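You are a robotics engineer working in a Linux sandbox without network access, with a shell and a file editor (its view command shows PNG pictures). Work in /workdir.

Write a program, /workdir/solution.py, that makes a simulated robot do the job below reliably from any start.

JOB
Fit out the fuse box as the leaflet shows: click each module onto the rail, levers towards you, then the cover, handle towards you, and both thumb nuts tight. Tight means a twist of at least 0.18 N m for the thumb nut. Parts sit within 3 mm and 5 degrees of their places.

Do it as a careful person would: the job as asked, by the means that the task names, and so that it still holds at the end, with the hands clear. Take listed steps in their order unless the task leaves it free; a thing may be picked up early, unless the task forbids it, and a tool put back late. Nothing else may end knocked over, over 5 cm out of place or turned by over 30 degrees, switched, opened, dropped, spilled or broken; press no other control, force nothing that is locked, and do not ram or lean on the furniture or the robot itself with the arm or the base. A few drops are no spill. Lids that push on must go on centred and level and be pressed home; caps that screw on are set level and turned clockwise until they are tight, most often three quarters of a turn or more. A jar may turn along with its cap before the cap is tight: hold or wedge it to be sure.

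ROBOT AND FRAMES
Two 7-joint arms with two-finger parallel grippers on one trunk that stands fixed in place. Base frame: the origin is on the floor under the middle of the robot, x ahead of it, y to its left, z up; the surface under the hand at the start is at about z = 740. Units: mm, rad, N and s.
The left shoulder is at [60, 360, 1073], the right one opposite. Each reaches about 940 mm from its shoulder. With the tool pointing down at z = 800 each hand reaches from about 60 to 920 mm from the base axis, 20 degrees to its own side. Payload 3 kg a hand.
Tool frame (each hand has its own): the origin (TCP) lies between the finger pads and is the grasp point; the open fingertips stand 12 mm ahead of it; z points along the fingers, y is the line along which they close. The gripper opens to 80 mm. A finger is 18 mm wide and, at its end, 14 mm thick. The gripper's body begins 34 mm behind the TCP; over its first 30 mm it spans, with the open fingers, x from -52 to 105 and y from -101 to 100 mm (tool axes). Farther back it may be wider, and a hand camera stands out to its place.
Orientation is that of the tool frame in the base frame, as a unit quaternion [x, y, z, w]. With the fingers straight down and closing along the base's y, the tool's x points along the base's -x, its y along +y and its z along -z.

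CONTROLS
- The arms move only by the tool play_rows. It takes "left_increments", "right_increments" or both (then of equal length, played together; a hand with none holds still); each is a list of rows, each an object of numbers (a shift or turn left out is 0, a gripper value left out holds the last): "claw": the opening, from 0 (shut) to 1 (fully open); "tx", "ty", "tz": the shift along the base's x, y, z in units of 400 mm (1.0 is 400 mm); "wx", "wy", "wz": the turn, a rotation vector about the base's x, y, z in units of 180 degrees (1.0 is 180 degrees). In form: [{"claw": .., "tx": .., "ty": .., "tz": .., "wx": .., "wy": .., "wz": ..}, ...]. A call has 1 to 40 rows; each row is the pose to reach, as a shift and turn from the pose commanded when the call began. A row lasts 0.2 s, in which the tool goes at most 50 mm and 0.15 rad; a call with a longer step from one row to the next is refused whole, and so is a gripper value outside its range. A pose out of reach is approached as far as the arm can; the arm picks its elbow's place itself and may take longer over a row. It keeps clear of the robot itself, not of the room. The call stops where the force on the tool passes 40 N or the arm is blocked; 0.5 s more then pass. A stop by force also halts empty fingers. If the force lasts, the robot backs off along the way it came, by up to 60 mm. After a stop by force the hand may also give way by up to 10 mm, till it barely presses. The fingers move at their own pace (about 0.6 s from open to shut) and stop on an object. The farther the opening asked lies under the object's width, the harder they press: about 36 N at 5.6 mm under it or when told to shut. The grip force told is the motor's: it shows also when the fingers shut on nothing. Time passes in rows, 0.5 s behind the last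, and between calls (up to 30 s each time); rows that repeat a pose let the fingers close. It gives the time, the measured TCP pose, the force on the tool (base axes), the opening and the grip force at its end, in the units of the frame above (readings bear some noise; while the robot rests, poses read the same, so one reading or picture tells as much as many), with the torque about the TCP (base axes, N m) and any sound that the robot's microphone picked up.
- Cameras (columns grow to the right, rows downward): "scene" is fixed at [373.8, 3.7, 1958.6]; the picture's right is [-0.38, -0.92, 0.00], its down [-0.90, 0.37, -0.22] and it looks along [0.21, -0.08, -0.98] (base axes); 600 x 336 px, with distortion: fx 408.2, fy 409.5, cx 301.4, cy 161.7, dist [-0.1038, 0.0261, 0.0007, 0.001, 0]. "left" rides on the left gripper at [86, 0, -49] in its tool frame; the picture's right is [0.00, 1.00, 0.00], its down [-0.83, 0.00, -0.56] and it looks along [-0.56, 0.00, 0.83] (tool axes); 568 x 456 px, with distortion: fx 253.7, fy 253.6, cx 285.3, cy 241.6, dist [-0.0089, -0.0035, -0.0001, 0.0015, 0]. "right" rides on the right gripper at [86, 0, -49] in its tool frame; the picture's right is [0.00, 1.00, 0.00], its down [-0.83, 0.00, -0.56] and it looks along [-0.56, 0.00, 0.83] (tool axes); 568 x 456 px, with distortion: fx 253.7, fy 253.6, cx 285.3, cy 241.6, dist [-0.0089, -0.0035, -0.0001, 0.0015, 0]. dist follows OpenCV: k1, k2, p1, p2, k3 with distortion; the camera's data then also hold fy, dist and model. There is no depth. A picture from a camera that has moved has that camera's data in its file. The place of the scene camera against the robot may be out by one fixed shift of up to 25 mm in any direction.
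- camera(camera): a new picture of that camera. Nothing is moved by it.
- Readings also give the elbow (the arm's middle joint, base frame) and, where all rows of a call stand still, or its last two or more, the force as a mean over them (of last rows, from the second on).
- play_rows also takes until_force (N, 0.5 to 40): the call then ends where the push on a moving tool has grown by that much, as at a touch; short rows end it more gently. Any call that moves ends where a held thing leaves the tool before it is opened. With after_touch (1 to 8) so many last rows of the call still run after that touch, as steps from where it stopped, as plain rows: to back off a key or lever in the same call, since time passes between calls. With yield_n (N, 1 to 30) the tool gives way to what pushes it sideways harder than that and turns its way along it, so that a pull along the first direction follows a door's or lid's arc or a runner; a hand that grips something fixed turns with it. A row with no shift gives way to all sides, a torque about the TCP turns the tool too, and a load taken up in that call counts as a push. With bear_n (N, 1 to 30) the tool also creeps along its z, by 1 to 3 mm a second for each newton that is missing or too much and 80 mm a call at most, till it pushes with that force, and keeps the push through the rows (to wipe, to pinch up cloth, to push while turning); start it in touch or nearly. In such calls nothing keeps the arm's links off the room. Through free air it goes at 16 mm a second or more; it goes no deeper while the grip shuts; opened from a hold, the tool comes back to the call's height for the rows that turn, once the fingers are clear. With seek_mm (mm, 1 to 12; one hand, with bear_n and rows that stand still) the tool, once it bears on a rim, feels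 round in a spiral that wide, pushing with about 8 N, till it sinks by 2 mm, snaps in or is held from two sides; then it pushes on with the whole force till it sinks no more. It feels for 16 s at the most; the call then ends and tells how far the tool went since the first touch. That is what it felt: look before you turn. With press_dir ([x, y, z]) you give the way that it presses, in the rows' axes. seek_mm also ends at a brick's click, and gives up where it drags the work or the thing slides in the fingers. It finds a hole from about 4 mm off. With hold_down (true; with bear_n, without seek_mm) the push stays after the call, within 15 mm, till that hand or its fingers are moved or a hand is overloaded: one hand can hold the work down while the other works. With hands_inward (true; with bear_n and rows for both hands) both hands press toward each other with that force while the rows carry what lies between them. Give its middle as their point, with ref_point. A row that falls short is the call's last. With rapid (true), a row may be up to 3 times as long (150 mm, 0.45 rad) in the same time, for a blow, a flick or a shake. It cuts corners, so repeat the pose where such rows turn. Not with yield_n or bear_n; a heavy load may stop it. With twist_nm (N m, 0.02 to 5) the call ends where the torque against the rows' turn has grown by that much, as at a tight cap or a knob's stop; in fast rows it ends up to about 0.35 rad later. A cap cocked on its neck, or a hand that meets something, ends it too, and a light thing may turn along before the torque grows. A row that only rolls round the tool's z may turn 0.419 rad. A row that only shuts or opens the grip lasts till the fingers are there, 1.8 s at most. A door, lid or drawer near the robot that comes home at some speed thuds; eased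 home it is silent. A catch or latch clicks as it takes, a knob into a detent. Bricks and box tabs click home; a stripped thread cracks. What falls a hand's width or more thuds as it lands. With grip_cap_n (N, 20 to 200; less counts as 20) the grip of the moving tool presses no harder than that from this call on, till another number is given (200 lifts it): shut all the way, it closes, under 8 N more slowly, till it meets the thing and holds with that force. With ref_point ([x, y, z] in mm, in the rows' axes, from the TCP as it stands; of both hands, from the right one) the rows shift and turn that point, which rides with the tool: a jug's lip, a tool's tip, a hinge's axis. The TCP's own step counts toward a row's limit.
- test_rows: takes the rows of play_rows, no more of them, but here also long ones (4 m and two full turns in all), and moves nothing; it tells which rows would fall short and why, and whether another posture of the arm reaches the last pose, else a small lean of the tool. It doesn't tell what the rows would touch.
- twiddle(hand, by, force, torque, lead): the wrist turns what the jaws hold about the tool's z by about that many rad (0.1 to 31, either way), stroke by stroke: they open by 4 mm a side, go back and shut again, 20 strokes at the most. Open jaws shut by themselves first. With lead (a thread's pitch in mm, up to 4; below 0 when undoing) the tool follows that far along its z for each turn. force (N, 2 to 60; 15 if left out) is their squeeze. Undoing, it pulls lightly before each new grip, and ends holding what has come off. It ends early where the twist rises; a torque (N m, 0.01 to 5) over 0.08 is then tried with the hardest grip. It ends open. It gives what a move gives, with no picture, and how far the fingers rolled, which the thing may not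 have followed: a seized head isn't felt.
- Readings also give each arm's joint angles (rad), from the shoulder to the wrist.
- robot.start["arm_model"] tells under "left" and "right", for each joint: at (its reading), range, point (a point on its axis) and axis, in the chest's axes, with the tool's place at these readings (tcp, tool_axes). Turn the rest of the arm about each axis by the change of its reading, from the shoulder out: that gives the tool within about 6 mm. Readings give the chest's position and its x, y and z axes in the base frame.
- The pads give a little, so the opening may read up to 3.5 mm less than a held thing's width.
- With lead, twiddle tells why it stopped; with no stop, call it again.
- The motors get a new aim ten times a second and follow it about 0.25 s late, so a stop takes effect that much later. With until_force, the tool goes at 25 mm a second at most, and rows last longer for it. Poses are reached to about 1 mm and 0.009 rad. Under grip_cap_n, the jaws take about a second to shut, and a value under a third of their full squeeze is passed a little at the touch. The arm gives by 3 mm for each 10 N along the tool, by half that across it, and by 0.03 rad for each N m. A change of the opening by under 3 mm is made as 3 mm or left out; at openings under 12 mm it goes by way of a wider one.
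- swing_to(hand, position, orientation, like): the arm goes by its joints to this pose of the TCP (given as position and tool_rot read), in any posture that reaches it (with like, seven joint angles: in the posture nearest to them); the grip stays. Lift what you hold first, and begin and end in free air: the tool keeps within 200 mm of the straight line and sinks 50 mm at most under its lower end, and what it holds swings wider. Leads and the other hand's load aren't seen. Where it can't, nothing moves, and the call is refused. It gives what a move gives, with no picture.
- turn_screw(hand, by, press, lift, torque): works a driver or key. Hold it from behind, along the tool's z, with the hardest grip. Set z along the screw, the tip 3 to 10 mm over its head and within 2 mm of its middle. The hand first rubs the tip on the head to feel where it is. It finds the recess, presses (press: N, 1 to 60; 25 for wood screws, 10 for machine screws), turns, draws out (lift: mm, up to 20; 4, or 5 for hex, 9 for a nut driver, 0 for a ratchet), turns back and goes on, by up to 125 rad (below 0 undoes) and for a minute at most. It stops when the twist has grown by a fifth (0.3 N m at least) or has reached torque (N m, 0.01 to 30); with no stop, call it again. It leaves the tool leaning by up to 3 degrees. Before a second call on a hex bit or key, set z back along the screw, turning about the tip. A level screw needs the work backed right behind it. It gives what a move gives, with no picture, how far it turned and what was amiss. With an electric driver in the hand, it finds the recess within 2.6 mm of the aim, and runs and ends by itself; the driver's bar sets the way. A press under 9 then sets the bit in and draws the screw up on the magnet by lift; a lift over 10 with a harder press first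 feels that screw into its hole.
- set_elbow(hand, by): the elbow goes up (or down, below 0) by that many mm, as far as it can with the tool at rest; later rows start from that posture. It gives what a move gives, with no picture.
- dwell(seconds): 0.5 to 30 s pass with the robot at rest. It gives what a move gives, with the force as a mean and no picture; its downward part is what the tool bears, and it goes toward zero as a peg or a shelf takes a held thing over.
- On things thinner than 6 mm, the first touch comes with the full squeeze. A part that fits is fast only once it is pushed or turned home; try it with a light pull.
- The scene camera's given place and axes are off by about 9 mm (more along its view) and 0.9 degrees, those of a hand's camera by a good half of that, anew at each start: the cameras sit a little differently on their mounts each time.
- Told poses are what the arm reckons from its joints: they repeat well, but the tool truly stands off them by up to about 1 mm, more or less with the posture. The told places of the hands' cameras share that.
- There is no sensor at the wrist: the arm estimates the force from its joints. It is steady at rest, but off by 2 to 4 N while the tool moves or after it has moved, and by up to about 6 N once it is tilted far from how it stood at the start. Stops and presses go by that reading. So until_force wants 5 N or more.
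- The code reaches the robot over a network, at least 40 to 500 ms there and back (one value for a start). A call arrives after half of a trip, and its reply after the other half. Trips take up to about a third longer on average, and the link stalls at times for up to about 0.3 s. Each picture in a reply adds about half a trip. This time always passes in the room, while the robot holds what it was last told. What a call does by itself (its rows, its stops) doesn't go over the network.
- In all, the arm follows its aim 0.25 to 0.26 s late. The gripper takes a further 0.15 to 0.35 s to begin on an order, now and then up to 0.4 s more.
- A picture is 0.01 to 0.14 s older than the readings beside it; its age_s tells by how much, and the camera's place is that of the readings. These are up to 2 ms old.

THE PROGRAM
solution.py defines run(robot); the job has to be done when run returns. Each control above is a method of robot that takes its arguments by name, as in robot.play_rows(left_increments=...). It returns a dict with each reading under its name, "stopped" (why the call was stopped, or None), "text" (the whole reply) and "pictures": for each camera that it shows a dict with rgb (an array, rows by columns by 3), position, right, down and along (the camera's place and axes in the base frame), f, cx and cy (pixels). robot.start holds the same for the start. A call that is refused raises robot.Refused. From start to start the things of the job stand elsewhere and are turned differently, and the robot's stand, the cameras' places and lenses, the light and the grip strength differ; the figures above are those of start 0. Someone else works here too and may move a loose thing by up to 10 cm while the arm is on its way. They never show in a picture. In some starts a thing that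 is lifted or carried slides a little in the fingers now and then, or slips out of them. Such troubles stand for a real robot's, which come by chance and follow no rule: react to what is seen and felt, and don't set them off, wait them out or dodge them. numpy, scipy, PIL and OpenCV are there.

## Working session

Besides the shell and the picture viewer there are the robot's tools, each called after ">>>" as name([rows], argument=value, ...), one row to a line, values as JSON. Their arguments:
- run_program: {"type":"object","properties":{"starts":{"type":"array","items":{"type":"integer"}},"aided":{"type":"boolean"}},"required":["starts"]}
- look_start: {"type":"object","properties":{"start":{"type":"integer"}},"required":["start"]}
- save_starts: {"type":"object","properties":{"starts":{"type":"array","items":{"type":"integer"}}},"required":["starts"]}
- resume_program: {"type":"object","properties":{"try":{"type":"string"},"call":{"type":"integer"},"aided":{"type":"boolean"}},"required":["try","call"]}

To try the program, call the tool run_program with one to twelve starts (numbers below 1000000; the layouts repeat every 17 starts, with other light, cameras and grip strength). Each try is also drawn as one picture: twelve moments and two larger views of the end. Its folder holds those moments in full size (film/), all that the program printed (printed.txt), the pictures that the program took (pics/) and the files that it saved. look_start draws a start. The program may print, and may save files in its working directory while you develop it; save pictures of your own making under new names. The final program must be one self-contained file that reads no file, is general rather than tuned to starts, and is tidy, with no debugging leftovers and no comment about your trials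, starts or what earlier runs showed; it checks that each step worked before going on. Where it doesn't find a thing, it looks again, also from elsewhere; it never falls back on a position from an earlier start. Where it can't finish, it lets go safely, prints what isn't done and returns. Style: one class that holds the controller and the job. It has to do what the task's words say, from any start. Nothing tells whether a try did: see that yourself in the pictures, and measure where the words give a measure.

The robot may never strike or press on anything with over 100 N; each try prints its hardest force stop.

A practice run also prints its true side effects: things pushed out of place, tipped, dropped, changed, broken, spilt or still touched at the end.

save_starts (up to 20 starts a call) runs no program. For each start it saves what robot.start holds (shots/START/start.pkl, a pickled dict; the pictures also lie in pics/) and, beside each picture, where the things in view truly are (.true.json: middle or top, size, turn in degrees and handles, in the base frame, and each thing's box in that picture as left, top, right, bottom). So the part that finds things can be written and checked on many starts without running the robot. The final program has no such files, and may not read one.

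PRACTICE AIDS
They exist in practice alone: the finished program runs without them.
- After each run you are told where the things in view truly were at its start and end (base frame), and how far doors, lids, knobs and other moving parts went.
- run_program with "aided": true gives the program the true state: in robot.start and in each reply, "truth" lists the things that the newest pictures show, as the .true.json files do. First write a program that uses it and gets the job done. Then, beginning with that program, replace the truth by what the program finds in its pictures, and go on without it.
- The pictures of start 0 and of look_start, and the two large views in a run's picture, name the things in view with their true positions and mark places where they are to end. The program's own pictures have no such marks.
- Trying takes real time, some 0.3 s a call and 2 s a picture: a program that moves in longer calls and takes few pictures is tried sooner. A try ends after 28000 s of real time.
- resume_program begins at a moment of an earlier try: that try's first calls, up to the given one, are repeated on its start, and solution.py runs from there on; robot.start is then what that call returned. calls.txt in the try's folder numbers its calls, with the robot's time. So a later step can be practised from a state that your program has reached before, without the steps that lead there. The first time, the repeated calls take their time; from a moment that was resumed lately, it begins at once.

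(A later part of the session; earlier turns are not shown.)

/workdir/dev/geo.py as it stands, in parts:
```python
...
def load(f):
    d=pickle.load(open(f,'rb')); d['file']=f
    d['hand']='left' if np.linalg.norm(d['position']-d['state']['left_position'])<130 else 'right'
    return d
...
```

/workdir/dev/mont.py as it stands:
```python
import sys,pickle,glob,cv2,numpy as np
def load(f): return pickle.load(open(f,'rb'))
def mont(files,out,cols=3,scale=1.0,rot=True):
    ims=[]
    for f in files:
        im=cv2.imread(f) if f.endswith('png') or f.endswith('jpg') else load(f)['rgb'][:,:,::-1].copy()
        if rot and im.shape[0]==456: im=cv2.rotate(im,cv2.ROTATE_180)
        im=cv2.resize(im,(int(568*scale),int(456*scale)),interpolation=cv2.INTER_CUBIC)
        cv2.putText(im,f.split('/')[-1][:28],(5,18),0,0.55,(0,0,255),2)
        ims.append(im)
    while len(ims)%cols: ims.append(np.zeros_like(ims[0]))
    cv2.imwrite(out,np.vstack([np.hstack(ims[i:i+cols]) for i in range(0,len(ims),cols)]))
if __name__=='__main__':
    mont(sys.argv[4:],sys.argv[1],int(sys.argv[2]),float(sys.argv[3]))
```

View /tmp/a.png

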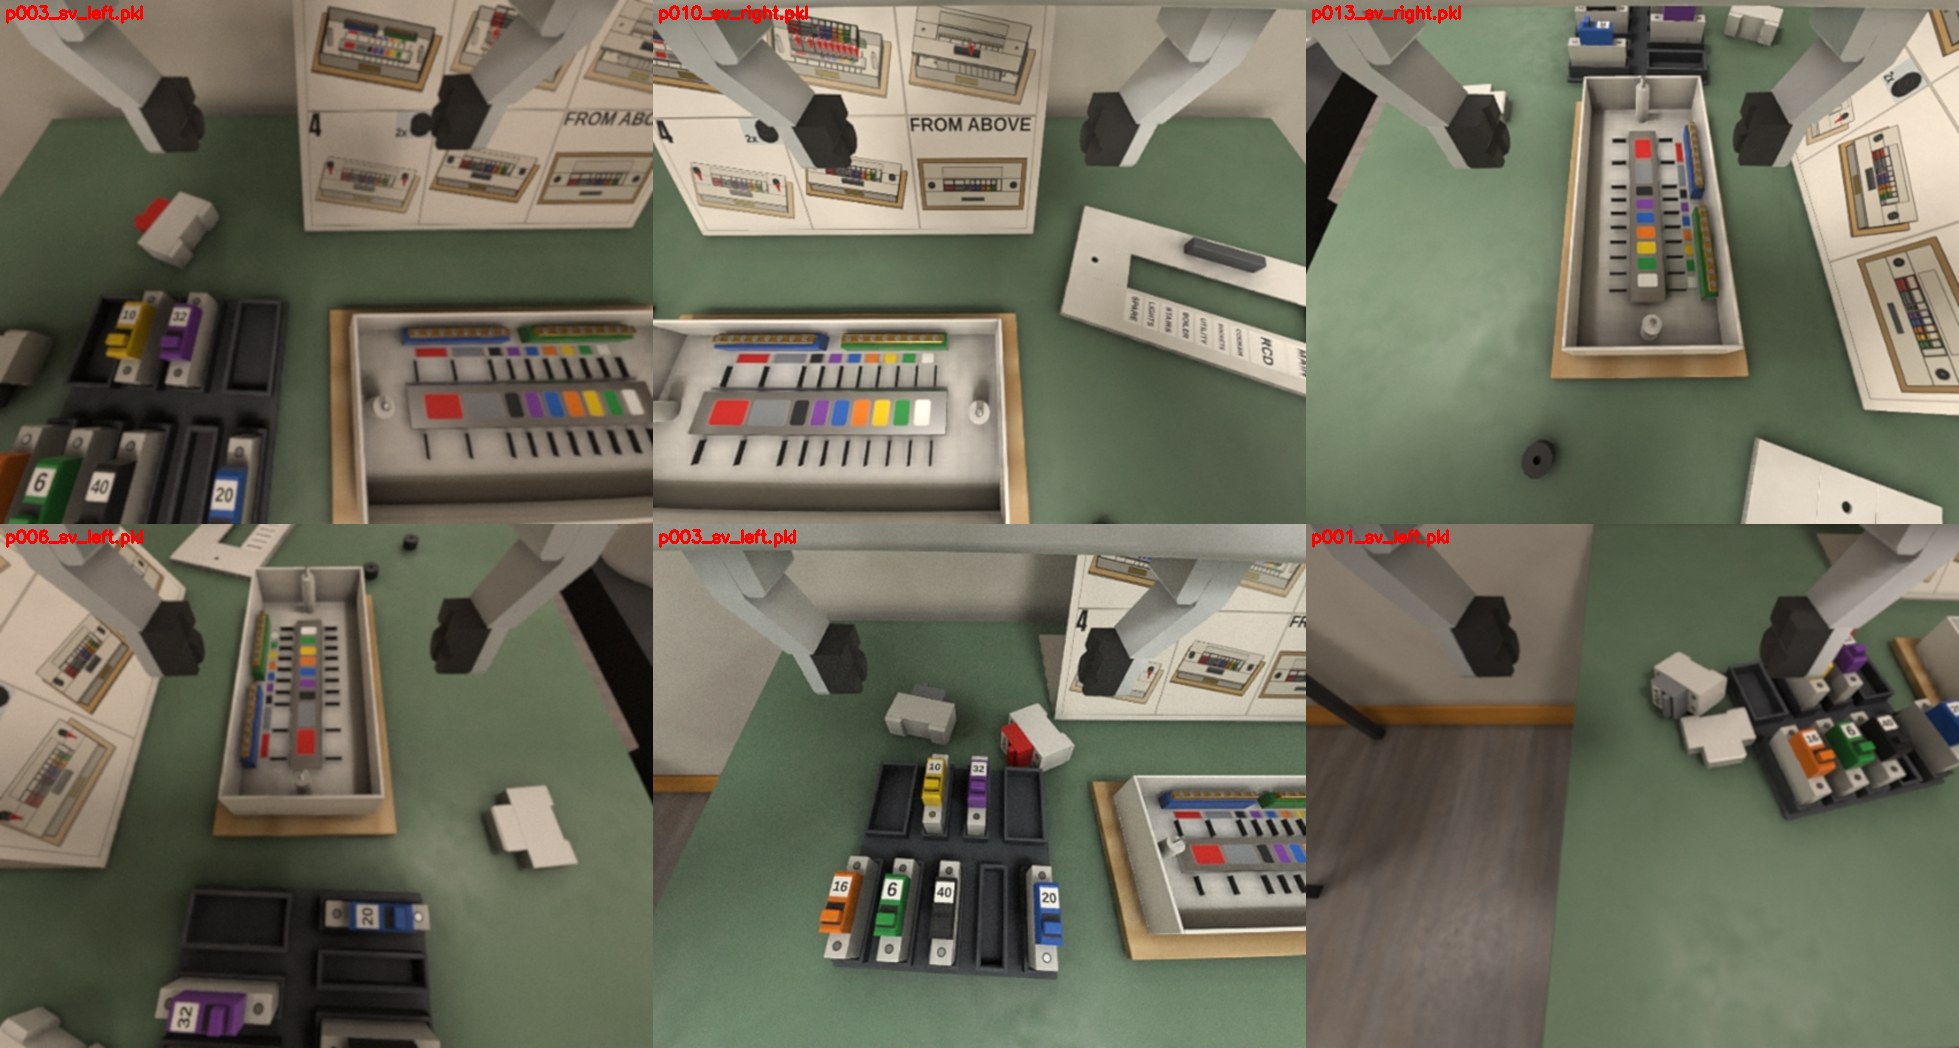

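```bash
mkdir -p /workdir/src; cd /workdir/src; cat > a_head.py <<'E'
"""Fits out the fuse box: nine modules onto the rail, then the cover, then two thumb nuts.

Units are mm, N and degrees unless a name says otherwise. A pose is a 4 x 4 matrix in the
base frame. Every part is a small model of boxes and cylinders, found and measured in the
hand cameras' pictures; the same models keep the hands clear of what stands about.
"""
import itertools
from types import SimpleNamespace as Record

import cv2
import numpy as np
from numpy.linalg import inv, norm
from scipy.spatial.transform import Rotation

TABLE = 740.0
UP = np.array([0.0, 0.0, 1.0])
SIDE = {"left": 1, "right": -1}

# Module: (place along the rail, thickness).
MODULES = {
    "red": (81, 35), "grey": (45, 35), "black": (18, 17), "purple": (0, 17), "blue": (-18, 17),
    "orange": (-36, 17), "yellow": (-54, 17), "green": (-72, 17), "blank": (-90, 17),
}
# Nut: place of its stud along the case.
NUTS = {"first nut": 140, "second nut": -140}

COLOURS = ["table", "white", "black", "wood", "steel", "red", "grey", "purple", "blue", "orange", "yellow", "green"]


# ---------------------------------------------------------------------------- geometry

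def pose(x=0.0, y=0.0, z=0.0, yaw=0.0, pitch=0.0, roll=0.0):
    """The pose at (x, y, z), turned about z, then about its own y, then about its own x."""
    return frame(Rotation.from_euler("ZYX", [yaw, pitch, roll], degrees=True).as_matrix(), [x, y, z])


def frame(axes, origin):
    out = np.eye(4)
    out[:3, :3], out[:3, 3] = axes, origin
    return out


def carry(at, points):
    """Points of a thing that stands at this pose, in the frame that the pose is given in."""
    return np.asarray(points, float) @ at[:3, :3].T + at[:3, 3]


def nudged(at, shift, spin=(0, 0, 0)):
    """A pose shifted, and turned about its origin by a rotation vector (rad), in base axes."""
    return frame(Rotation.from_rotvec(spin).as_matrix() @ at[:3, :3], at[:3, 3] + shift)


def offset(at, start):
    """The shift and rotation vector (rad) that lead from one pose to another."""
    spin = Rotation.from_matrix(at[:3, :3] @ start[:3, :3].T).as_rotvec()
    return np.r_[at[:3, 3] - start[:3, 3], spin]


def heading(direction):
    return np.degrees(np.arctan2(direction[1], direction[0]))


def slant(direction):
    """Angle between a unit vector and straight up."""
    return np.degrees(np.arccos(np.clip(direction[2], -1, 1)))


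def box(x, y, z, colour):
    """A box between these bounds; a single number stands for plus and minus itself."""
    spans = np.sort([s if np.ndim(s) else (-s, s) for s in (x, y, z)]).astype(float)
    return spans[:, 0], spans[:, 1], COLOURS.index(colour), False


def cylinder(x, y, radius, z, colour):
    return box((x - radius, x + radius), (y - radius, y + radius), z, colour)[:3] + (True,)


def shape(parts):
    low, high, colour, curved = (np.array(column) for column in zip(*parts))
    return Record(low=low, high=high, colour=colour, curved=curved, middle=(low.min(0) + high.max(0)) / 2,
                  corners=np.array([c for a, b in zip(low, high) for c in itertools.product(*zip(a, b))]))


def spaced(length, step, margin):
    count = max(1, round((length - 2 * margin) / step))
    return (margin + (np.arange(count) + 0.5) * (length - 2 * margin) / count) / length


def edge_samples(model, step):
    """Points on a model's edges, and the edges' directions."""
    points, tangents = [], []
    for low, high, curved in zip(model.low, model.high, model.curved):
        size = high - low
        ends = [(0, 1) if s > 0.3 else (1,) for s in size]
        if curved:
            for angle, top in itertools.product(spaced(np.pi * size[0], min(step, size[0] / 3), 0) * 2 * np.pi, ends[2]):
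                points.append(low + size * [0.5 + np.cos(angle) / 2, 0.5 + np.sin(angle) / 2, top])
                tangents.append([-np.sin(angle), np.cos(angle), 0])
            continue
        for axis in np.flatnonzero(size > 4):
            for share in itertools.product(*[spaced(size[a], step, 1) if a == axis else ends[a] for a in range(3)]):
                points.append(low + size * share)
                tangents.append(np.eye(3)[axis])
    return np.array(points), np.array(tangents)


def skin_samples(model, step):
    """Points on a model's outside, their normals scaled by the area they stand for, and their colours."""
    points, normals, colours = [], [], []
    for low, high, colour, curved in zip(model.low, model.high, model.colour, model.curved):
        size = high - low
        for axis, end in itertools.product(range(3), (0, 1)):
            shares = np.array(list(itertools.product(*[[end] if a == axis else spaced(size[a], step, 0) for a in range(3)])))
            area = size.prod() / size[axis] / len(shares)
            normal = np.eye(3)[axis] * (2 * end - 1)
            if curved:
                shares[:, :2] = 0.5 + (shares[:, :2] - 0.5) / np.maximum(1, 2 * norm(shares[:, :2] - 0.5, axis=1))[:, None]
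            for point in low + size * shares:
                outside = point + 0.02 * normal
                if area > step ** 2 / 6 and (curved or not ((outside > model.low) & (outside < model.high)).all(1).any()):
                    points.append(point)
                    normals.append(normal * area)
                    colours.append(colour)
    return np.array(points), np.array(normals), np.array(colours)


def slabs(low, high, origin, rays):
    """Where each ray enters and leaves each box's three slabs: two arrays (3, boxes, rays)."""
    scale = (1 / np.where(np.abs(rays) < 1e-6, 1e-6, rays)).T.astype(np.float32)[:, None]
    a, b = ((bound - origin).T.astype(np.float32)[..., None] * scale for bound in (low, high))
    return np.minimum(a, b), np.maximum(a, b)


def cast(model, origin, rays):
    """First hit of each ray on a model: its distance in ray lengths, the colour and the face's axis."""
    reach, colour, face = np.full(len(rays), np.inf), np.zeros(len(rays), int), np.zeros(len(rays), int)
    enter, leave = slabs(model.low.min(0)[None], model.high.max(0)[None], origin, rays)
    near = np.flatnonzero(np.maximum(enter.max(0), 0)[0] < leave.min(0)[0])
    if len(near):
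        enter, leave = slabs(model.low, model.high, origin, rays[near])
        flat = rays[near, :2]
        for i in np.flatnonzero(model.curved):
            radius = (model.high[i, 0] - model.low[i, 0]) / 2
            away = origin[:2] - model.low[i, :2] - radius
            a, b = (flat ** 2).sum(1) + 1e-9, flat @ away
            square = b * b - a * (away @ away - radius ** 2)
            root = np.sqrt(np.maximum(square, 0))
            enter[:2, i], leave[:2, i] = np.where(square > 0, (-b - root) / a, np.inf), (root - b) / a
        hits = enter.max(0)
        hits[(hits > leave.min(0)) | (hits < 0)] = np.inf
        part, each = hits.argmin(0), np.arange(len(near))
        reach[near], colour[near], face[near] = hits[part, each], model.colour[part], enter[:, part, each].argmax(0)
    return reach, colour, face


def gap(model, at, other, other_at):
    """A lower bound on the distance between two models, taken as boxes; below 0 they overlap."""
    there = inv(at) @ other_at
    own, theirs = np.eye(3), there[:3, :3].T
    crossed = np.cross(own[:, None], theirs[None]).reshape(-1, 3)
    crossed = crossed[norm(crossed, axis=1) > 0.1]
    axes = np.vstack([own, theirs, crossed / norm(crossed, axis=1)[:, None]]).T
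    middles = (model.low + model.high) / 2 @ axes, carry(there, (other.low + other.high) / 2) @ axes
    radii = (model.high - model.low) / 2 @ np.abs(axes), (other.high - other.low) / 2 @ np.abs(theirs @ axes)
    return (np.abs(middles[0][:, None] - middles[1]) - radii[0][:, None] - radii[1]).max(2).min()


# ------------------------------------------------------------------------------ models

def part_model(parts, step, anchor, anchor_colour, rests):
    """A model that can be looked for. The anchor is a point inside a patch of telling colour;
    rests are the ways in which the thing can lie."""
    model = shape(parts)
    model.edges, model.skin = edge_samples(model, step / 3), skin_samples(model, step)
    model.anchor, model.anchor_colour, model.rests = np.array(anchor, float), COLOURS.index(anchor_colour), rests
    return model


def module_model(name):
    """Origin under the middle, x along the length with the lever towards -x, z up."""
    half, colour = MODULES[name][1] / 2, "white" if name == "blank" else name
    parts = [box(40, half, (6, 46), "white"), box((18, 40), half, (0, 6), "white"),
             box((-18, -40), half, (0, 6), "white"), box(22.5, half, (46, 68), colour)]
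    if name != "blank":
        parts += [box((-15, -7.5), half - 2, (68, 75), colour), box((3, 19), half - 1.25, (68, 68.05), "white")]
    rests = [pose(), pose(roll=90), pose(roll=-90), pose(pitch=90), pose(pitch=-90), pose(roll=180)]
    return part_model(parts, 9, (-8, 0, 60) if name != "blank" else (0, 0, 30), colour, rests)


def case_model():
    """Origin under the middle of the board, x away from the front, y along the rail."""
    parts = [box(92, 180, (0, 13), "wood"), box(72, 160, (13, 17.5), "white"), box(17.3, 111, (17.5, 25), "steel")]
    for s in (1, -1):
        parts += [box((69.3 * s, 72 * s), 160, (13, 65.5), "white"), box(72, (157.3 * s, 160 * s), (13, 65.5), "white"),
                  cylinder(0, 140 * s, 8, (17.5, 65.5), "white"), cylinder(0, 140 * s, 2.5, (65.5, 79), "steel"),
                  box((54, 66), (10 * s, 110 * s), (17.5, 35), "blue" if s > 0 else "green"),
                  box((56, 64), (13 * s, 107 * s), (35, 40), "wood")]
    for name, (y, thickness) in MODULES.items():
        half, colour = thickness / 2 - 2, "white" if name == "blank" else name
        parts += [box(9.7, (y - half, y + half), (25, 25.05), colour),
                  box((42.5, 51), (y - half, y + half), (17.5, 17.55), colour)]
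    return part_model(parts, 16, (0, 81, 25), "red", [pose()])


def cover_model():
    """Origin under the middle, axes as those of the case when it is on."""
    parts = [box((-58.5, -44.5), 40, (9, 29.5), "black")]
    for s in (1, -1):
        parts += [box((23.3 * s, 76.5 * s), 164.5, (6, 9), "white"), box(23.3, (100 * s, 164.5 * s), (6, 9), "white"),
                  box((73.5 * s, 76.5 * s), 164.5, (0, 6), "white"), box(76.5, (161.5 * s, 164.5 * s), (0, 6), "white"),
                  cylinder(0, 140 * s, 4, (9, 9.05), "black")]
    return part_model(parts, 14, (-51.5, 0, 20), "black", [pose()])


def holder_model():
    parts = [box(108, 103, (0, 6), "black")]
    for x, y, half in [(-58, y, 9.5) for y in (-84, -42, 0, 42, 84)] + [(58, -75, 18.5), (58, -22, 9.5), (58, 22, 9.5), (58, 75, 18.5)]:
        for s in (1, -1):
            parts += [box((x - 44, x + 44), (y + half * s, y + (half + 3) * s), (6, 24), "black"),
                      box((x + 41 * s, x + 44 * s), (y - half, y + half), (6, 24), "black")]
    return part_model(parts, 18, (0, 0, 3), "black", [pose()])


def hand_model(opening, margin=0.0):
    """Fingers, body, camera and wrist, in the tool frame."""
    parts = [box(30, 103, (-126, -34), "white"), box((30, 108), 28, (-80, -34), "black"),
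             box((-52, -30), 25, (-95, -52), "white"), box(55, 55, (-270, -126), "white")]
    for s in (1, -1):
        pad = opening / 2
        parts += [box(9 + margin, ((pad - margin) * s, (pad + 15 + margin) * s), (-7, 12 + margin), "black"),
                  box(10.5 + margin, ((pad + 2 - margin) * s, (pad + 21 + margin) * s), (-17, -7), "white"),
                  box(10.5 + margin, ((pad + 2 - margin) * s, (pad + 27 + margin) * s), (-34, -17), "white")]
    return shape(parts)


MODELS = {name: module_model(name) for name in MODULES}
MODELS.update({name: part_model([cylinder(0, 0, 12.8, (0, 17), "black")], 6, (0, 0, 9), "black", [pose(), pose(roll=90)])
               for name in NUTS})
MODELS.update(case=case_model(), cover=cover_model(), holder=holder_model(),
              leaflet=part_model([box((0, 2), 210, (0, 282), "white")], 24, (0, 0, 10), "white", [pose(pitch=20)]))
E
cat > b_vision.py <<'E'


def project(lens, points):
    """Pixels (column, row) of points given in the camera's frame."""
    depth = np.maximum(points[..., 2], 1.0)
    x, y = points[..., 0] / depth, points[..., 1] / depth
    k1, k2, p1, p2 = lens["dist"][:4]
    square = np.minimum(x * x + y * y, 4)
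    gain = 1 + (k1 + k2 * square) * square
    return np.stack([lens["f"] * (x * gain + 2 * p1 * x * y + p2 * (square + 2 * x * x)) + lens["cx"],
                     lens["fy"] * (y * gain + 2 * p2 * x * y + p1 * (square + 2 * y * y)) + lens["cy"]], -1)


def pixel_rays(lens, pixels):
    matrix = np.array([[lens["f"], 0, lens["cx"]], [0, lens["fy"], lens["cy"]], [0, 0, 1]])
    flat = cv2.undistortPoints(np.asarray(pixels, float).reshape(-1, 1, 2), matrix, np.array(lens["dist"], float))[:, 0]
    return np.c_[flat, np.ones(len(flat))]


class FuseBoxJob:
    def __init__(self, robot):
        self.robot = robot
        self.readings = robot.start
        self.where = {}
        self.mount = {}
        for hand in SIDE:
            self.mount[hand] = np.eye(4)

    def view_of(self, hand, picture, readings):
        axes = Rotation.from_matrix(np.c_[picture["right"], picture["down"], picture["along"]]).as_matrix()
        tool = frame(Rotation.from_quat(readings[hand + "_tool_rot"]).as_matrix(), readings[hand + "_position"])
        image = cv2.GaussianBlur(np.asarray(picture["rgb"], np.float32), (0, 0), 0.6)
        return Record(hand=hand, lens=picture, image=image, tool=tool, told=frame(axes, picture["position"]),
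                      wobble=np.eye(4), fingers=hand_model(readings[hand + "_grip_width"], 3))

    def eye(self, view):
        """The pose of the camera that took a view."""
        return view.told @ self.mount[view.hand] @ view.wobble

    def trace(self, view, rays):
        """What rays from a view's camera meet: distance in ray lengths, colour (-1: the hand) and face."""
        eye = self.eye(view)
        reach, colour, face = np.full(len(rays), 1e6), np.zeros(len(rays), int), np.zeros(len(rays), int)
        for name, at in list(self.where.items()) + [(None, view.tool)]:
            local = inv(at) @ eye
            hit = cast(MODELS[name] if name else view.fingers, local[:3, 3], rays @ local[:3, :3].T)
            nearer = hit[0] < reach
            reach[nearer], colour[nearer], face[nearer] = hit[0][nearer], hit[1][nearer] if name else -1, hit[2][nearer]
        return reach, colour, face

    def match_edges(self, view, name, span):
        """Pairs a thing's visible edges with the nearest edges of the picture, up to span pixels off."""
        points, tangents = MODELS[name].edges
        local = inv(self.eye(view)) @ self.where[name]
        seen = carry(local, points)
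        pixels = project(view.lens, seen)
        along = project(view.lens, carry(local, points + tangents)) - pixels
        scale = seen[:, 2] / view.lens["f"]
        keep = np.flatnonzero((scale > 0.1) & (norm(along, axis=1) * scale > 0.25) & (pixels > 6).all(1)
                              & (pixels < np.array(view.image.shape[1::-1]) - 7).all(1))
        along = along / (norm(along, axis=1)[:, None] + 1e-9)
        across = along[:, ::-1] * [-1, 1]
        beside = np.c_[across * scale[:, None], np.zeros(len(seen))][keep]
        rays = seen[keep] + np.array([-2.2, -0.4, 0.4, 2.2])[:, None, None] * beside
        reach, colour, face = (a.reshape(4, -1) for a in self.trace(view, rays.reshape(-1, 3)))
        surface = colour * 3 + face
        clean = ((np.abs(reach[1:3].min(0) - 1) * norm(seen[keep], axis=1) < 2.5) & (colour >= 0).all(0)
                 & (surface[0] == surface[1]) & (surface[1] != surface[2]) & (surface[2] == surface[3]))
        keep, bold = keep[clean], (colour[1] != colour[2])[clean]
        if not len(keep):
            return None
        pixels, along, across = pixels[keep], along[keep], across[keep]
        steps = np.arange(-span - 1.25, span + 1.3, 0.25)
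        line = (pixels[:, None] + steps[:, None] * across[:, None]).astype(np.float32)
        profile = sum(cv2.remap(view.image, line + (k * along[:, None]).astype(np.float32), None, cv2.INTER_LINEAR,
                                borderMode=cv2.BORDER_REPLICATE) for k in (-1, 0, 1))
        slope = norm(profile[:, 8:] - profile[:, :-8], axis=2) / 6
        before, at, after, steps = slope[:, :-2], slope[:, 1:-1], slope[:, 2:], steps[5:-5]
        merit = ((at >= before) & (at > after) & (at > 4)) * np.minimum(at, 25) * np.exp(-(steps / span) ** 2)
        best = np.arange(len(keep)), merit.argmax(1)
        bend = np.minimum(before[best] - 2 * at[best] + after[best], -1e-6)
        miss = steps[best[1]] + np.clip((before[best] - after[best]) / bend / 8, -0.25, 0.25)
        weight = (merit[best] > 0) * np.minimum(at[best], 20) / 20
        return Record(view=view, name=name, points=points[keep], target=pixels + miss[:, None] * across,
                      across=across, weight=weight, bold=bold, miss=np.where(weight > 0, np.abs(miss), np.inf))

    def adjust(self, matches, priors, scale):
        """Robust least squares on edge matches.

        priors maps what is free to (expected pose, axes, six deviations): a thing by its name,
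        a camera's mount by its hand, and the arm's own error in one view by that view's id."""
        slots = {key: slice(6 * i, 6 * i + 6) for i, key in enumerate(priors)}
        views = {id(m.view): m.view for m in matches}
        for _ in range(4):
            normal, gradient = np.zeros((6 * len(slots),) * 2), np.zeros(6 * len(slots))
            for m in matches:
                eye, at = self.eye(m.view), self.where[m.name]
                seen = carry(inv(eye) @ at, m.points)
                error = ((project(m.view.lens, seen) - m.target) * m.across).sum(1)
                pull = np.c_[m.across, -(m.across * seen[:, :2]).sum(1) / seen[:, 2]] * (m.view.lens["f"] / seen[:, 2:])
                push = pull @ eye[:3, :3].T
                by_camera = -np.c_[pull, np.cross(seen, pull)]
                by_thing = np.c_[push, np.cross(m.points @ at[:3, :3].T, push)]
                blocks = [(slots[key], rows) for key, rows in
                          ((m.name, by_thing), (m.view.hand, by_camera), (id(m.view), by_camera)) if key in slots]
                weight = m.weight ** 2 / (1 + (error / scale) ** 2)
                for a, rows in blocks:
                    gradient[a] += rows.T @ (weight * error)
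                    for b, columns in blocks:
                        normal[a, b] += (rows.T * weight) @ columns
            current = {**self.where, **self.mount, **{key: view.wobble for key, view in views.items()}}
            for key, (expected, axes, deviations) in priors.items():
                root = np.kron(np.eye(2), axes.T) / np.array(deviations)[:, None]
                normal[slots[key], slots[key]] += root.T @ root
                gradient[slots[key]] += root.T @ root @ offset(current.get(key, expected), expected)
            step = -np.linalg.solve(normal, gradient)
            for key, slot in slots.items():
                moved = nudged(current.get(key, np.eye(4)), step[slot][:3], step[slot][3:])
                if key in views:
                    views[key].wobble = moved
                elif key in SIDE:
                    self.mount[key] = moved
                elif key in MODELS:
                    self.where[key] = moved

    def fit(self, views, priors, spans=(4, 3, 2)):
        """Fits whatever priors name to the edges in these views; returns the last matches."""
        for span in spans:
            matches = [m for view in views for name in priors if name in MODELS
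                       for m in [self.match_edges(view, name, span)] if m]
            self.adjust(matches, priors, span / 4)
        return matches
E
cat > /workdir/dev/off.py <<'E'
import sys,pickle,glob,time,numpy as np,cv2
np.set_printoptions(precision=2,suppress=True,linewidth=220)
def build(files):
    src=''.join(open('/workdir/src/'+f).read() for f in files); g={}; exec(compile(src,'sol','exec'),g); return g
class Fake:
    class Refused(Exception): pass
    def __init__(s,start): s.start=start
def folder(k): return glob.glob(f'/workdir/runs/00[89]_start{k}/')[0]
def pics(k): return [pickle.load(open(p,'rb')) for p in sorted(glob.glob(folder(k)+'p0*.pkl'))]
def handof(d): return 'left' if np.linalg.norm(np.array(d['position'])-d['state']['left_position'])<150 else 'right'
def truthposes(g,truths):
    T={}
    for t in truths: T[t['name']+(str(round(t['centre'][0]/5)) if 'nut' in t['name'] else '')]=t
    pose=g['pose']; W={}; nuts=list(g['NUTS'])
    for n,t in T.items():
        x,y,z=t['centre']; yaw=t['yaw']+90
        if 'case' in n: W['case']=pose(x,y,740,yaw)
        elif 'cover' in n: W['cover']=pose(x,y,t['foot_top_z'][0],yaw)
        elif 'holder' in n: W['holder']=pose(x,y,740,yaw)
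        elif 'leaflet' in n: W['leaflet']=pose(x,y,740,yaw)@pose(-96,0,0,pitch=20)
        elif 'nut' in n:
            if nuts: W[nuts.pop(0)]=pose(x,y,t['foot_top_z'][0])
        else:
            k=n.split()[0]; h=34 if k=='blank' else 37.5
            if t['tilt']<20: W[k]=pose(x,y,z-h,yaw)
            else: W[k]=[pose(x,y,z,t['yaw']+r,0,r)@pose(0,0,-h) for r in (90,-90)]
    return W
def draw(g,J,v,names=None,scale=2,rot=True):
    im=cv2.resize(np.asarray(v.lens['rgb'])[:,:,::-1].copy(),None,fx=scale,fy=scale,interpolation=cv2.INTER_CUBIC)
    for n in names or J.where:
        m=J.match_edges(v,n,2)
        if m is None: continue
        uv=g['project'](v.lens,g['carry'](np.linalg.inv(J.eye(v))@J.where[n],m.points))
        for u,e in zip(uv,m.miss): cv2.circle(im,tuple(int(x) for x in np.round((u+.5)*scale-.5)),1,(0,255,255) if e<1 else (0,0,255),-1)
    return cv2.rotate(im,cv2.ROTATE_180) if rot else im
E
cat > /workdir/dev/t1.py <<'E'
from off import *
g=build(['a_head.py','b_vision.py']); globals().update({k:v for k,v in g.items() if not k.startswith('__')})
print({k:(len(m.low),len(m.edges[0]),len(m.skin[0])) for k,m in MODELS.items()})
for k in map(int,sys.argv[1:]):
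    t0=time.time(); P=pics(k); J=FuseBoxJob(Fake({})); V=[J.view_of(handof(d),d,d['state']) for d in P]
    print(k,[ (inv(v.tool)@v.told)[:3,3] for v in (V[0],V[3],V[5],V[7],V[10],V[12])], [(v.lens['f'],v.lens['cx'],v.lens['cy']) for v in (V[0],V[7])])
    W=truthposes(g,[t for d in P for t in d['truth']])
    J.where={n:(w[0] if isinstance(w,list) else w) for n,w in W.items()}
    I=np.eye(3); mp={h:(np.eye(4),I,[10]*3+[.02]*3) for h in SIDE}
    pr={n:(J.where[n],I,[.3,.3,.1,.001,.001,.005]) for n in ('case','cover','holder','black','purple','blue','orange','yellow','green')}
    # coarse mount search by edge support
    for h in SIDE:
        best=None
        for d in itertools.product((-6,0,6),repeat=3):
            J.mount[h]=pose(*d); vs=[v for v in V if v.hand==h][2:6]
            ms=J.fit(vs,{'case':(J.where['case'],I,[.01]*3+[1e-5]*3),h:mp[h]},(6,4))
            s=np.mean(np.concatenate([m.miss for m in ms])<1)
            if best is None or s>best[0]: best=s,J.mount[h]
        J.mount[h]=best[1]
    ms=J.fit(V,{**pr,**mp},(4,3,2))
    wob={id(v):(np.eye(4),I,[.4]*3+[.001]*3) for v in V}
    ms=J.fit(V,{**pr,**mp,**wob},(2,2))
    for n,w in W.items():
        if n in pr: continue
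        best=None
        for c in (w if isinstance(w,list) else [w]):
            J.where[n]=c; m=J.fit(V,{n:(c,I,[5]*3+[.2]*3)},(5,4,3,2,2)); s=np.mean(np.concatenate([x.miss[x.bold] for x in m])<1) if m else 0
            if best is None or s>best[0]: best=s,J.where[n]
        J.where[n]=best[1]; print('  ',n,round(best[0],2),J.where[n][:3,3],J.where[n][2,:3])
    print('  mounts',[offset(J.mount[h],np.eye(4))*[1,1,1,100,100,100] for h in SIDE],'support',{n:round(float(np.mean(np.concatenate([x.miss[x.bold] for x in ms if x.name==n])<1)),2) for n in pr},'t',time.time()-t0)
    pickle.dump((J.where,J.mount,[v.wobble for v in V]),open(f'/tmp/gt{k}.pkl','wb'))
    cv2.imwrite('/tmp/a.png',np.vstack([np.hstack([draw(g,J,V[i],scale=1.7) for i in r]) for r in ((2,5),(8,12))]))
E
cd /workdir/dev; python3 t1.py 25
```

```text
{'red': (6, 566, 243), 'grey': (6, 566, 243), 'black': (6, 434, 171), 'purple': (6, 434, 171), 'blue': (6, 434, 171), 'orange': (6, 434, 171), 'yellow': (6, 434, 171), 'green': (6, 434, 171), 'blank': (4, 384, 168), 'first nut': (1, 80, 80), 'second nut': (1, 80, 80), 'case': (33, 2372, 1160), 'cover': (11, 1778, 776), 'holder': (37, 1988, 526), 'leaflet': (1, 348, 432)}
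25 [array([ 85.34,  -0.38, -50.62]), array([ 86.23,  -0.13, -50.23]), array([ 86.81,   0.79, -49.6 ]), array([ 85.8 ,  -0.38, -48.46]), array([ 85.25,   0.14, -48.16]), array([ 86.76,  -0.14, -48.1 ])] [(253.7, 285.3, 241.6), (253.7, 285.3, 241.6)]
   red 0.3 [795.04  68.88 764.15] [ 0.01  0.99 -0.1 ]
   grey 0.3 [876.79 296.83 757.12] [ 0.   -1.    0.01]
   blank 0.38 [576.66 287.08 750.41] [ 0.   -1.   -0.06]
   first nut 0.64 [ 476.29 -307.28  739.58] [-0.01  0.    1.  ]
   second nut 0.72 [ 397.13 -325.36  739.7 ] [0.01 0.   1.  ]
   leaflet 0.96 [ 872.91 -169.86  743.46] [-0.5   0.01  0.87]
  mounts [array([10.59,  1.27,  6.04,  0.08, -0.41,  0.01]), array([ 1.79,  7.3 ,  2.79, -0.71, -0.  ,  0.14])] support {'case': 0.84, 'cover': 0.89, 'holder': 0.76, 'black': 0.95, 'purple': 0.92, 'blue': 0.97, 'orange': 0.92, 'yellow': 0.91, 'green': 0.94} t 34.63819360733032
```

View /tmp/a.png

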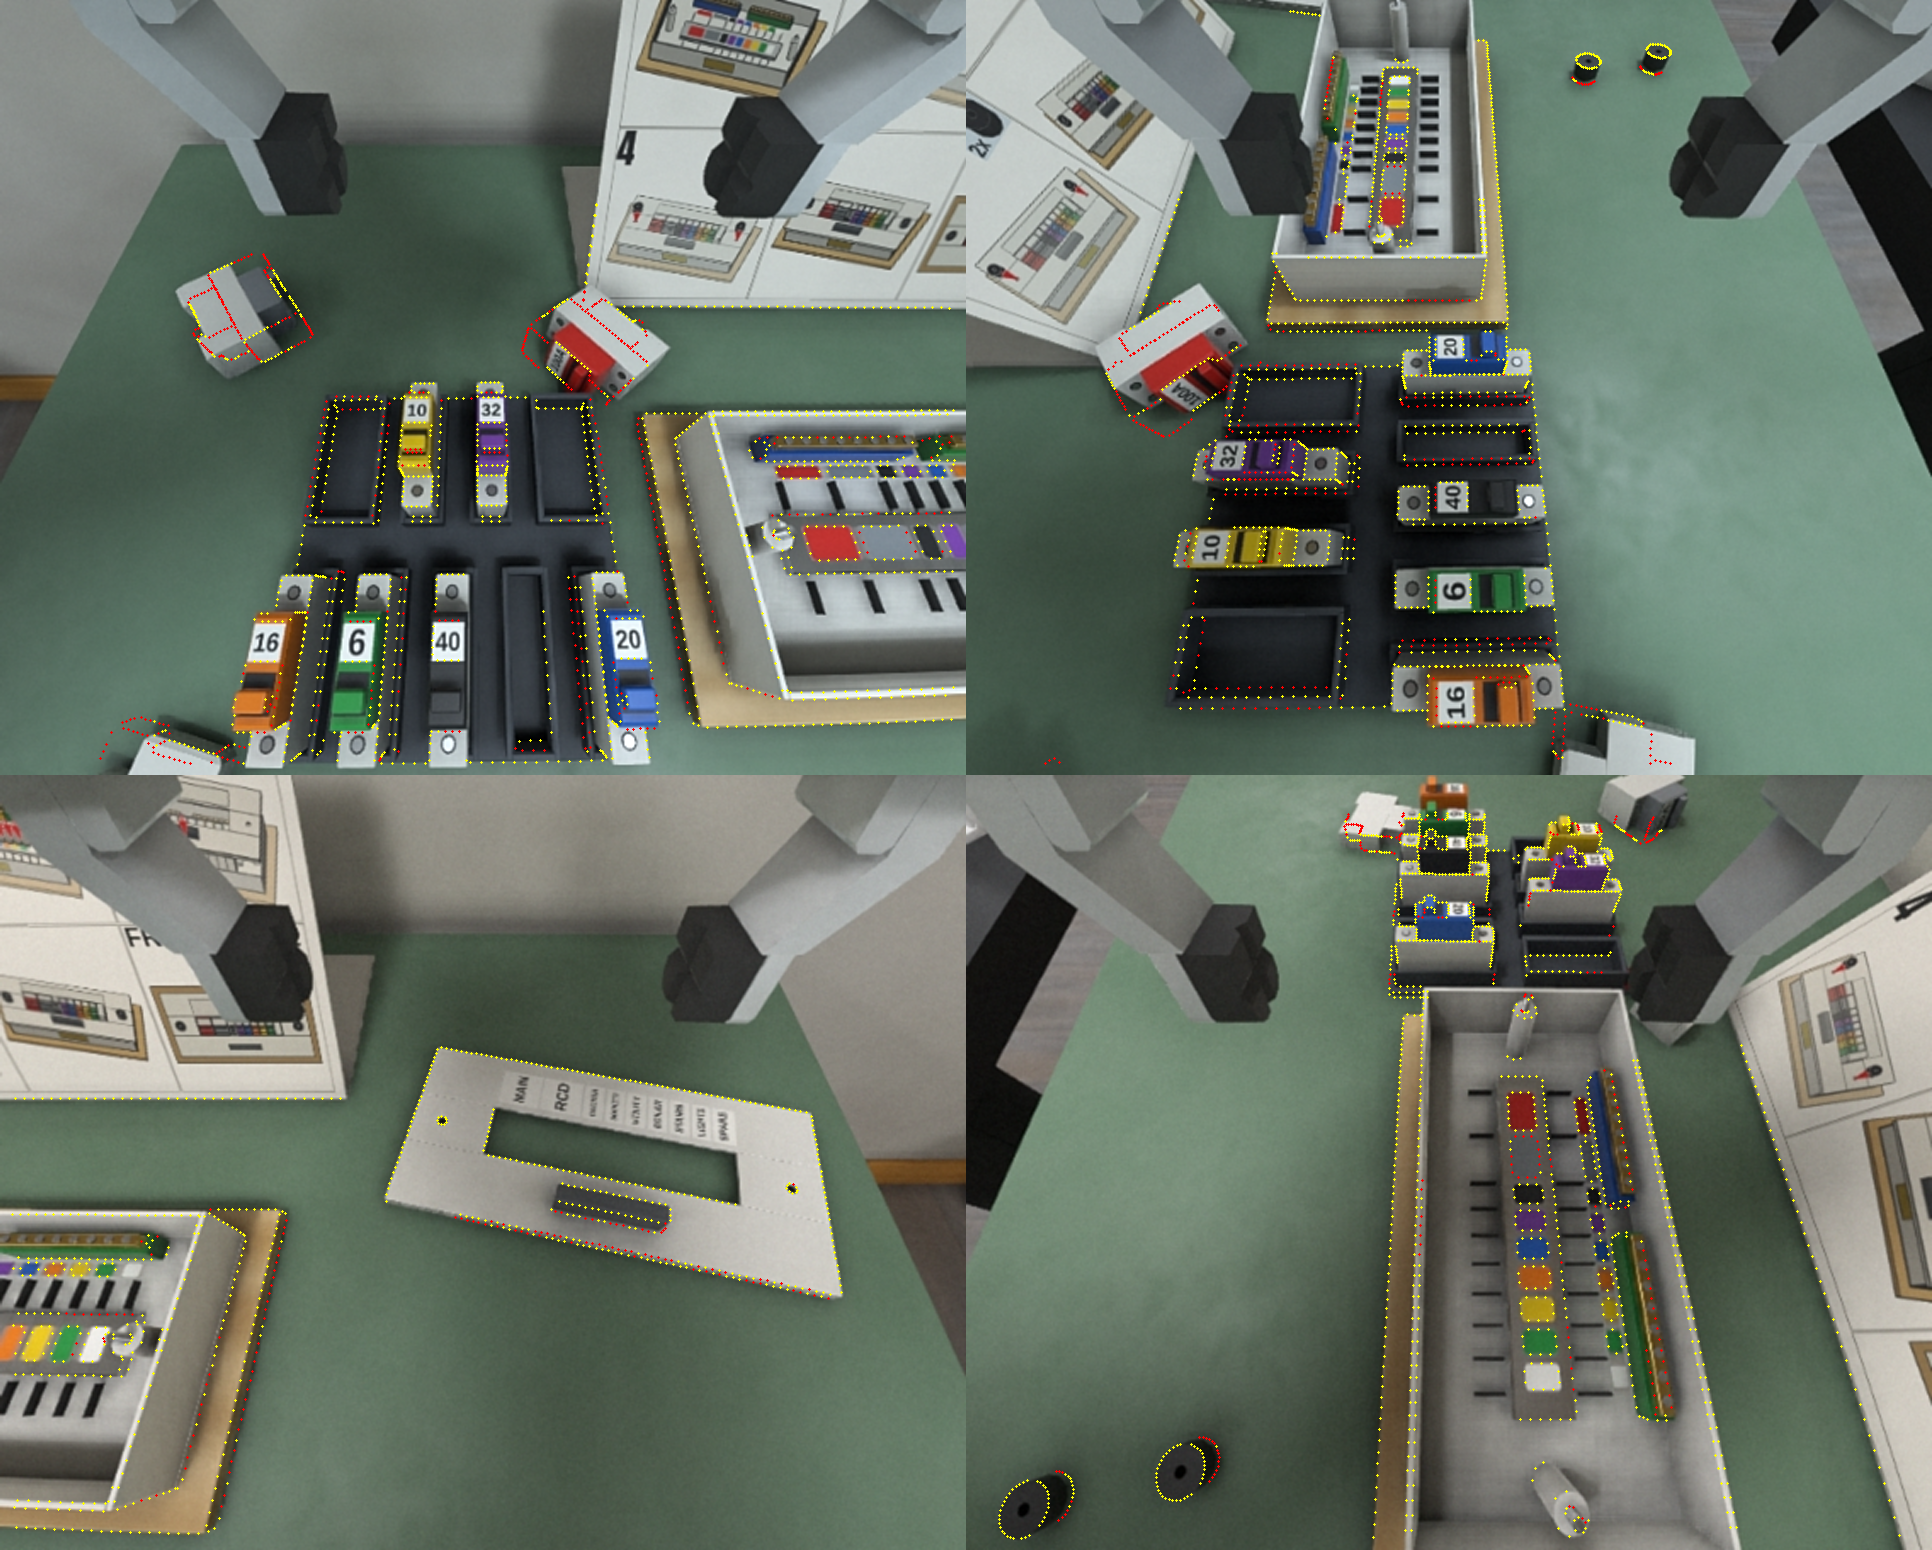

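```bash
cd /workdir/dev; sed -i "s/else: W\[k\]=\[pose(x,y,z,t\['yaw'\]+r,0,r)@pose(0,0,-h) for r in (90,-90)\]/else: W[k]=[pose(x,y,z,t['yaw']+s*r,0,r)@pose(0,0,-h) for r in (90,-90) for s in (1,-1)]/" off.py
export OMP_NUM_THREADS=1 OPENBLAS_NUM_THREADS=1
(python3 t1.py 17 18 19 20 21 22 23 24 25 > /tmp/l1.txt 2>&1 &) ; python3 t1.py 26 27 28 29 30 31 32 33 > /tmp/l2.txt 2>&1; sleep 30; cat /tmp/l1.txt /tmp/l2.txt | grep -v "^[0-9]" | cut -c1-330 | grep -v nut
```

```text
   red 0.91 [824.48  50.2  746.85] [ 0.02 -0.    1.  ]
   grey 0.87 [854.72 295.35 756.88] [ 0.01 -1.    0.02]
   blank 0.78 [562.9  113.46 748.13] [-0. -1. -0.]
   leaflet 0.98 [ 971.39 -214.13  744.74] [-0.51  0.    0.86]
  mounts [array([-2.08, -3.15,  9.76, -0.36, -0.81,  0.2 ]), array([ 2.38, -5.79, -9.24, -0.79, -0.74,  0.5 ])] support {'case': 0.78, 'cover': 0.87, 'holder': 0.86, 'black': 0.96, 'purple': 0.91, 'blue': 0.95, 'orange': 0.95, 'yellow': 0.86, 'green': 0.95} t 37.45679450035095
   red 0.96 [697.37 175.7  746.43] [ 0.01 -0.01  1.  ]
   grey 0.85 [540.94 449.7  757.29] [ 0.   -1.    0.01]
   blank 0.86 [435.45  69.72 748.24] [ 0.01  1.   -0.  ]
   leaflet 0.98 [ 837.53 -102.91  743.14] [-0.49 -0.    0.87]
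  mounts [array([-5.1 , -0.46,  1.  ,  1.02,  0.16, -0.24]), array([ 4.45, -0.68,  1.85,  0.53,  0.37,  0.09])] support {'case': 0.84, 'cover': 0.9, 'holder': 0.8, 'black': 0.9, 'purple': 0.92, 'blue': 0.96, 'orange': 0.94, 'yellow': 0.95, 'green': 0.9} t 35.52002286911011
   red 0.92 [794.54 228.42 746.45] [0.01 0.   1.  ]
   grey 0.9 [703.27 500.48 757.63] [ 0.01 -1.    0.01]
   blank 0.8 [439.51 222.34 748.1 ] [-0.  1. -0.]
   leaflet 1.0 [939.21 -61.35 744.86] [-0.5   0.    0.86]
  mounts [array([-3.17,  2.55, -6.9 ,  0.12, -0.31,  0.09]), array([ 1.02, -0.54,  5.9 ,  0.48,  0.79, -0.76])] support {'case': 0.76, 'cover': 0.81, 'holder': 0.88, 'black': 0.96, 'purple': 0.93, 'blue': 0.92, 'orange': 0.99, 'yellow': 0.94, 'green': 0.95} t 35.69005298614502
   red 0.33 [820.95  33.99 759.56] [-0.06  1.    0.03]
   grey 0.85 [872.67 195.78 757.01] [-0.   -1.    0.02]
   blank 0.8 [458.33 -47.13 748.03] [ 0. -1.  0.]
   leaflet 0.98 [ 907.65 -204.92  743.44] [-0.49  0.01  0.87]
  mounts [array([ 0.76,  4.99, -8.09, -0.35, -1.64, -0.13]), array([-0.8 ,  3.11,  2.6 , -0.58, -0.29,  0.11])] support {'case': 0.84, 'cover': 0.95, 'holder': 0.81, 'black': 0.96, 'purple': 0.95, 'blue': 0.97, 'orange': 0.97, 'yellow': 0.93, 'green': 0.97} t 37.64335584640503
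   red 0.96 [742.41 237.85 746.43] [ 0. -0.  1.]
   grey 0.88 [945.4  396.25 757.91] [ 0. -1. -0.]
   blank 0.79 [420.57 206.65 747.44] [ 0.   -1.    0.01]
   leaflet 0.99 [872.06 -28.28 744.45] [-0.49  0.    0.87]
  mounts [array([-3.43,  1.61, -9.67,  0.03,  0.04,  0.79]), array([ 3.68,  2.14, -0.58, -0.68, -0.24, -0.31])] support {'case': 0.82, 'cover': 0.93, 'holder': 0.91, 'black': 0.94, 'purple': 0.95, 'blue': 0.97, 'orange': 0.95, 'yellow': 0.9, 'green': 0.96} t 39.67433953285217
   red 0.93 [562.26 142.51 756.88] [-0.   -1.    0.01]
   grey 0.9 [840.25 326.19 746.72] [ 0.02 -0.    1.  ]
   blank 0.89 [822.29 426.39 748.67] [-0.  1. -0.]
   leaflet 0.96 [975.25 -77.28 744.86] [-0.5   0.    0.86]
  mounts [array([-3.2 , -2.12, -3.43,  0.57, -0.6 , -0.05]), array([-1.22,  2.58, -6.22,  1.54,  0.08,  0.07])] support {'case': 0.82, 'cover': 0.91, 'holder': 0.92, 'black': 0.98, 'purple': 0.94, 'blue': 0.96, 'orange': 0.95, 'yellow': 0.94, 'green': 0.96} t 39.118004322052
   red 0.91 [792.21  66.52 757.39] [-0. -1.  0.]
   grey 0.86 [803.98 337.2  757.63] [ 0. -1. -0.]
   blank 0.77 [468.08 229.72 748.36] [ 0. -1. -0.]
   leaflet 1.0 [ 872.32 -169.17  744.26] [-0.5   0.    0.87]
  mounts [array([0.34, 0.94, 5.3 , 0.4 , 0.04, 0.26]), array([ 2.99, -2.77, -3.12, -0.35, -0.86, -0.22])] support {'case': 0.84, 'cover': 0.89, 'holder': 0.79, 'black': 0.95, 'purple': 0.96, 'blue': 0.95, 'orange': 0.95, 'yellow': 0.92, 'green': 0.95} t 44.65494632720947
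   red 0.93 [616.46  75.76 746.33] [0.01 0.   1.  ]
   grey 0.87 [805.8  192.67 756.87] [ 0.01 -1.    0.01]
   blank 0.91 [495.51  74.52 746.09] [0.   0.02 1.  ]
   leaflet 0.96 [ 865.96 -224.61  743.94] [-0.49  0.01  0.87]
  mounts [array([ 7.5 ,  0.58,  7.32,  0.23,  0.48, -0.04]), array([-3.02,  3.62, -1.56,  0.45, -0.13, -0.14])] support {'case': 0.84, 'cover': 0.83, 'holder': 0.8, 'black': 0.92, 'purple': 0.93, 'blue': 0.93, 'orange': 0.95, 'yellow': 0.88, 'green': 0.89} t 39.39658546447754
```

```bash
cd /workdir; python3 - <<'E'
import pickle,glob,cv2,numpy as np
fs=sorted(glob.glob('runs/004_start7/*nut*.pkl'))+sorted(glob.glob('runs/007_start0/*.pkl'))
print(fs)
E
```

```text
['runs/004_start7/p015_nut_right.pkl', 'runs/004_start7/p016_nut_right.pkl', 'runs/004_start7/p017_nut_right.pkl', 'runs/007_start0/p001_pre.pkl', 'runs/007_start0/p002_held.pkl', 'runs/007_start0/p003_held.pkl', 'runs/007_start0/p004_over.pkl', 'runs/007_start0/p005_over.pkl', 'runs/007_start0/p006_in.pkl', 'runs/007_start0/p007_pre.pkl', 'runs/007_start0/p008_held.pkl', 'runs/007_start0/p009_over.pkl', 'runs/007_start0/p010_done.pkl', 'runs/007_start0/p011_pre.pkl', 'runs/007_start0/p012_held.pkl', 'runs/007_start0/p013_over.pkl', 'runs/007_start0/p014_done.pkl']
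```

```bash
cd /workdir; sleep 20; cat /tmp/l1.txt | grep -v "^[0-9]" | cut -c1-130 | grep -v "nut\|leaf"; python3 dev/mont.py /tmp/a.png 3 1.1 runs/004_start7/p01[567]_nut_right.pkl runs/007_start0/p008_held.pkl runs/007_start0/p009_over.pkl runs/007_start0/p004_over.pkl
```

```text
{'red': (6, 566, 243), 'grey': (6, 566, 243), 'black': (6, 434, 171), 'purple': (6, 434, 171), 'blue': (6, 434, 171), 'orange': (6
   red 0.96 [733.22  69.57 746.54] [ 0.01 -0.01  1.  ]
   grey 0.84 [880.58 303.33 757.61] [-0.   -1.   -0.01]
   blank 0.87 [490.75 344.7  749.04] [ 0.01  1.   -0.01]
  mounts [array([ 5.63,  0.19, -1.88, -0.07, -0.88,  0.95]), array([4.36, 4.55, 0.32, 0.18, 0.43, 0.63])] support {'case': 0.82, '
   red 0.93 [768.73 246.6  746.46] [ 0.01 -0.01  1.  ]
   grey 0.84 [865.41 456.04 756.94] [-0.01 -1.    0.02]
   blank 0.73 [493.17 287.76 747.66] [-0.01  1.   -0.  ]
  mounts [array([ 0.77,  4.4 , -0.49,  0.62,  0.72,  0.79]), array([ 3.04,  3.29,  0.18,  0.23,  1.16, -0.29])] support {'case': 0
   red 0.93 [415.92 136.64 757.31] [-0. -1.  0.]
   grey 0.87 [891.89 279.38 756.79] [-0.   -1.    0.01]
   blank 0.96 [638.45 193.02 746.15] [0.   0.01 1.  ]
  mounts [array([ 3.54, -1.63,  3.59, -0.24, -0.09,  0.85]), array([-0.97,  1.87,  2.11, -0.83, -0.68,  0.44])] support {'case': 0
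   red 0.92 [798.48 145.66 746.61] [ 0.01 -0.01  1.  ]
   grey 0.79 [565.95 425.86 756.99] [-0.01 -1.    0.01]
   blank 0.77 [493.15  51.25 747.38] [ 0.01 -1.    0.01]
  mounts [array([ 5.07, -2.4 ,  5.62,  0.26, -0.47,  0.07]), array([-1.14, -2.03,  6.99, -0.56,  1.16, -0.33])] support {'case': 0
   red 0.96 [887.17 257.06 746.93] [ 0.02 -0.    1.  ]
   grey 0.88 [599.74 198.5  756.9 ] [ 0.   -1.    0.02]
   blank 0.79 [602.85 432.55 749.2 ] [0. 1. 0.]
  mounts [array([ 0.6 ,  2.91,  0.86,  0.05, -0.03, -0.32]), array([ 3.33,  0.19,  4.81,  1.42,  0.19, -0.57])] support {'case': 0
   red 0.83 [808.47 131.22 757.12] [-0.   -1.    0.06]
   grey 0.23 [684.92 370.04 762.06] [ 0.15 -0.99 -0.03]
   blank 0.32 [599.49 265.47 742.41] [-0.06  0.98  0.19]
  mounts [array([ 3.38,  2.47,  6.36, -0.66,  0.41, -0.15]), array([  1.33,   0.32, -12.8 ,  -0.34,   0.16,  -0.27])] support {'ca
   red 0.95 [735.2  184.53 746.31] [ 0.01 -0.    1.  ]
   grey 0.84 [875.92 478.69 756.1 ] [-0.   -1.    0.02]
   blank 0.94 [616.29 204.75 746.21] [0. 0. 1.]
  mounts [array([ 0.48,  6.86,  0.88, -0.19,  0.82, -0.36]), array([ 2.1 , -1.53,  0.65, -0.76,  0.06,  0.35])] support {'case': 0
   red 0.93 [822.97 274.82 757.05] [ 0.01 -1.    0.01]
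   grey 0.84 [707.45 451.98 757.4 ] [ 0. -1.  0.]
   blank 0.81 [378.6  106.61 747.56] [-0.01 -1.    0.01]
  mounts [array([-1.87,  0.24, -1.  , -0.02,  0.54,  0.82]), array([-2.83,  5.84, -2.96, -0.03,  0.03,  0.8 ])] support {'case': 0
   red 0.93 [842.96  13.19 756.47] [ 0.   -0.99  0.12]
   grey 0.85 [834.1  356.81 757.23] [-0.   -1.    0.01]
   blank 0.83 [509.45 301.61 748.42] [-0. -1.  0.]
  mounts [array([10.59,  1.27,  6.04,  0.08, -0.41,  0.01]), array([ 1.79,  7.3 ,  2.79, -0.71, -0.  ,  0.14])] support {'case': 0
```

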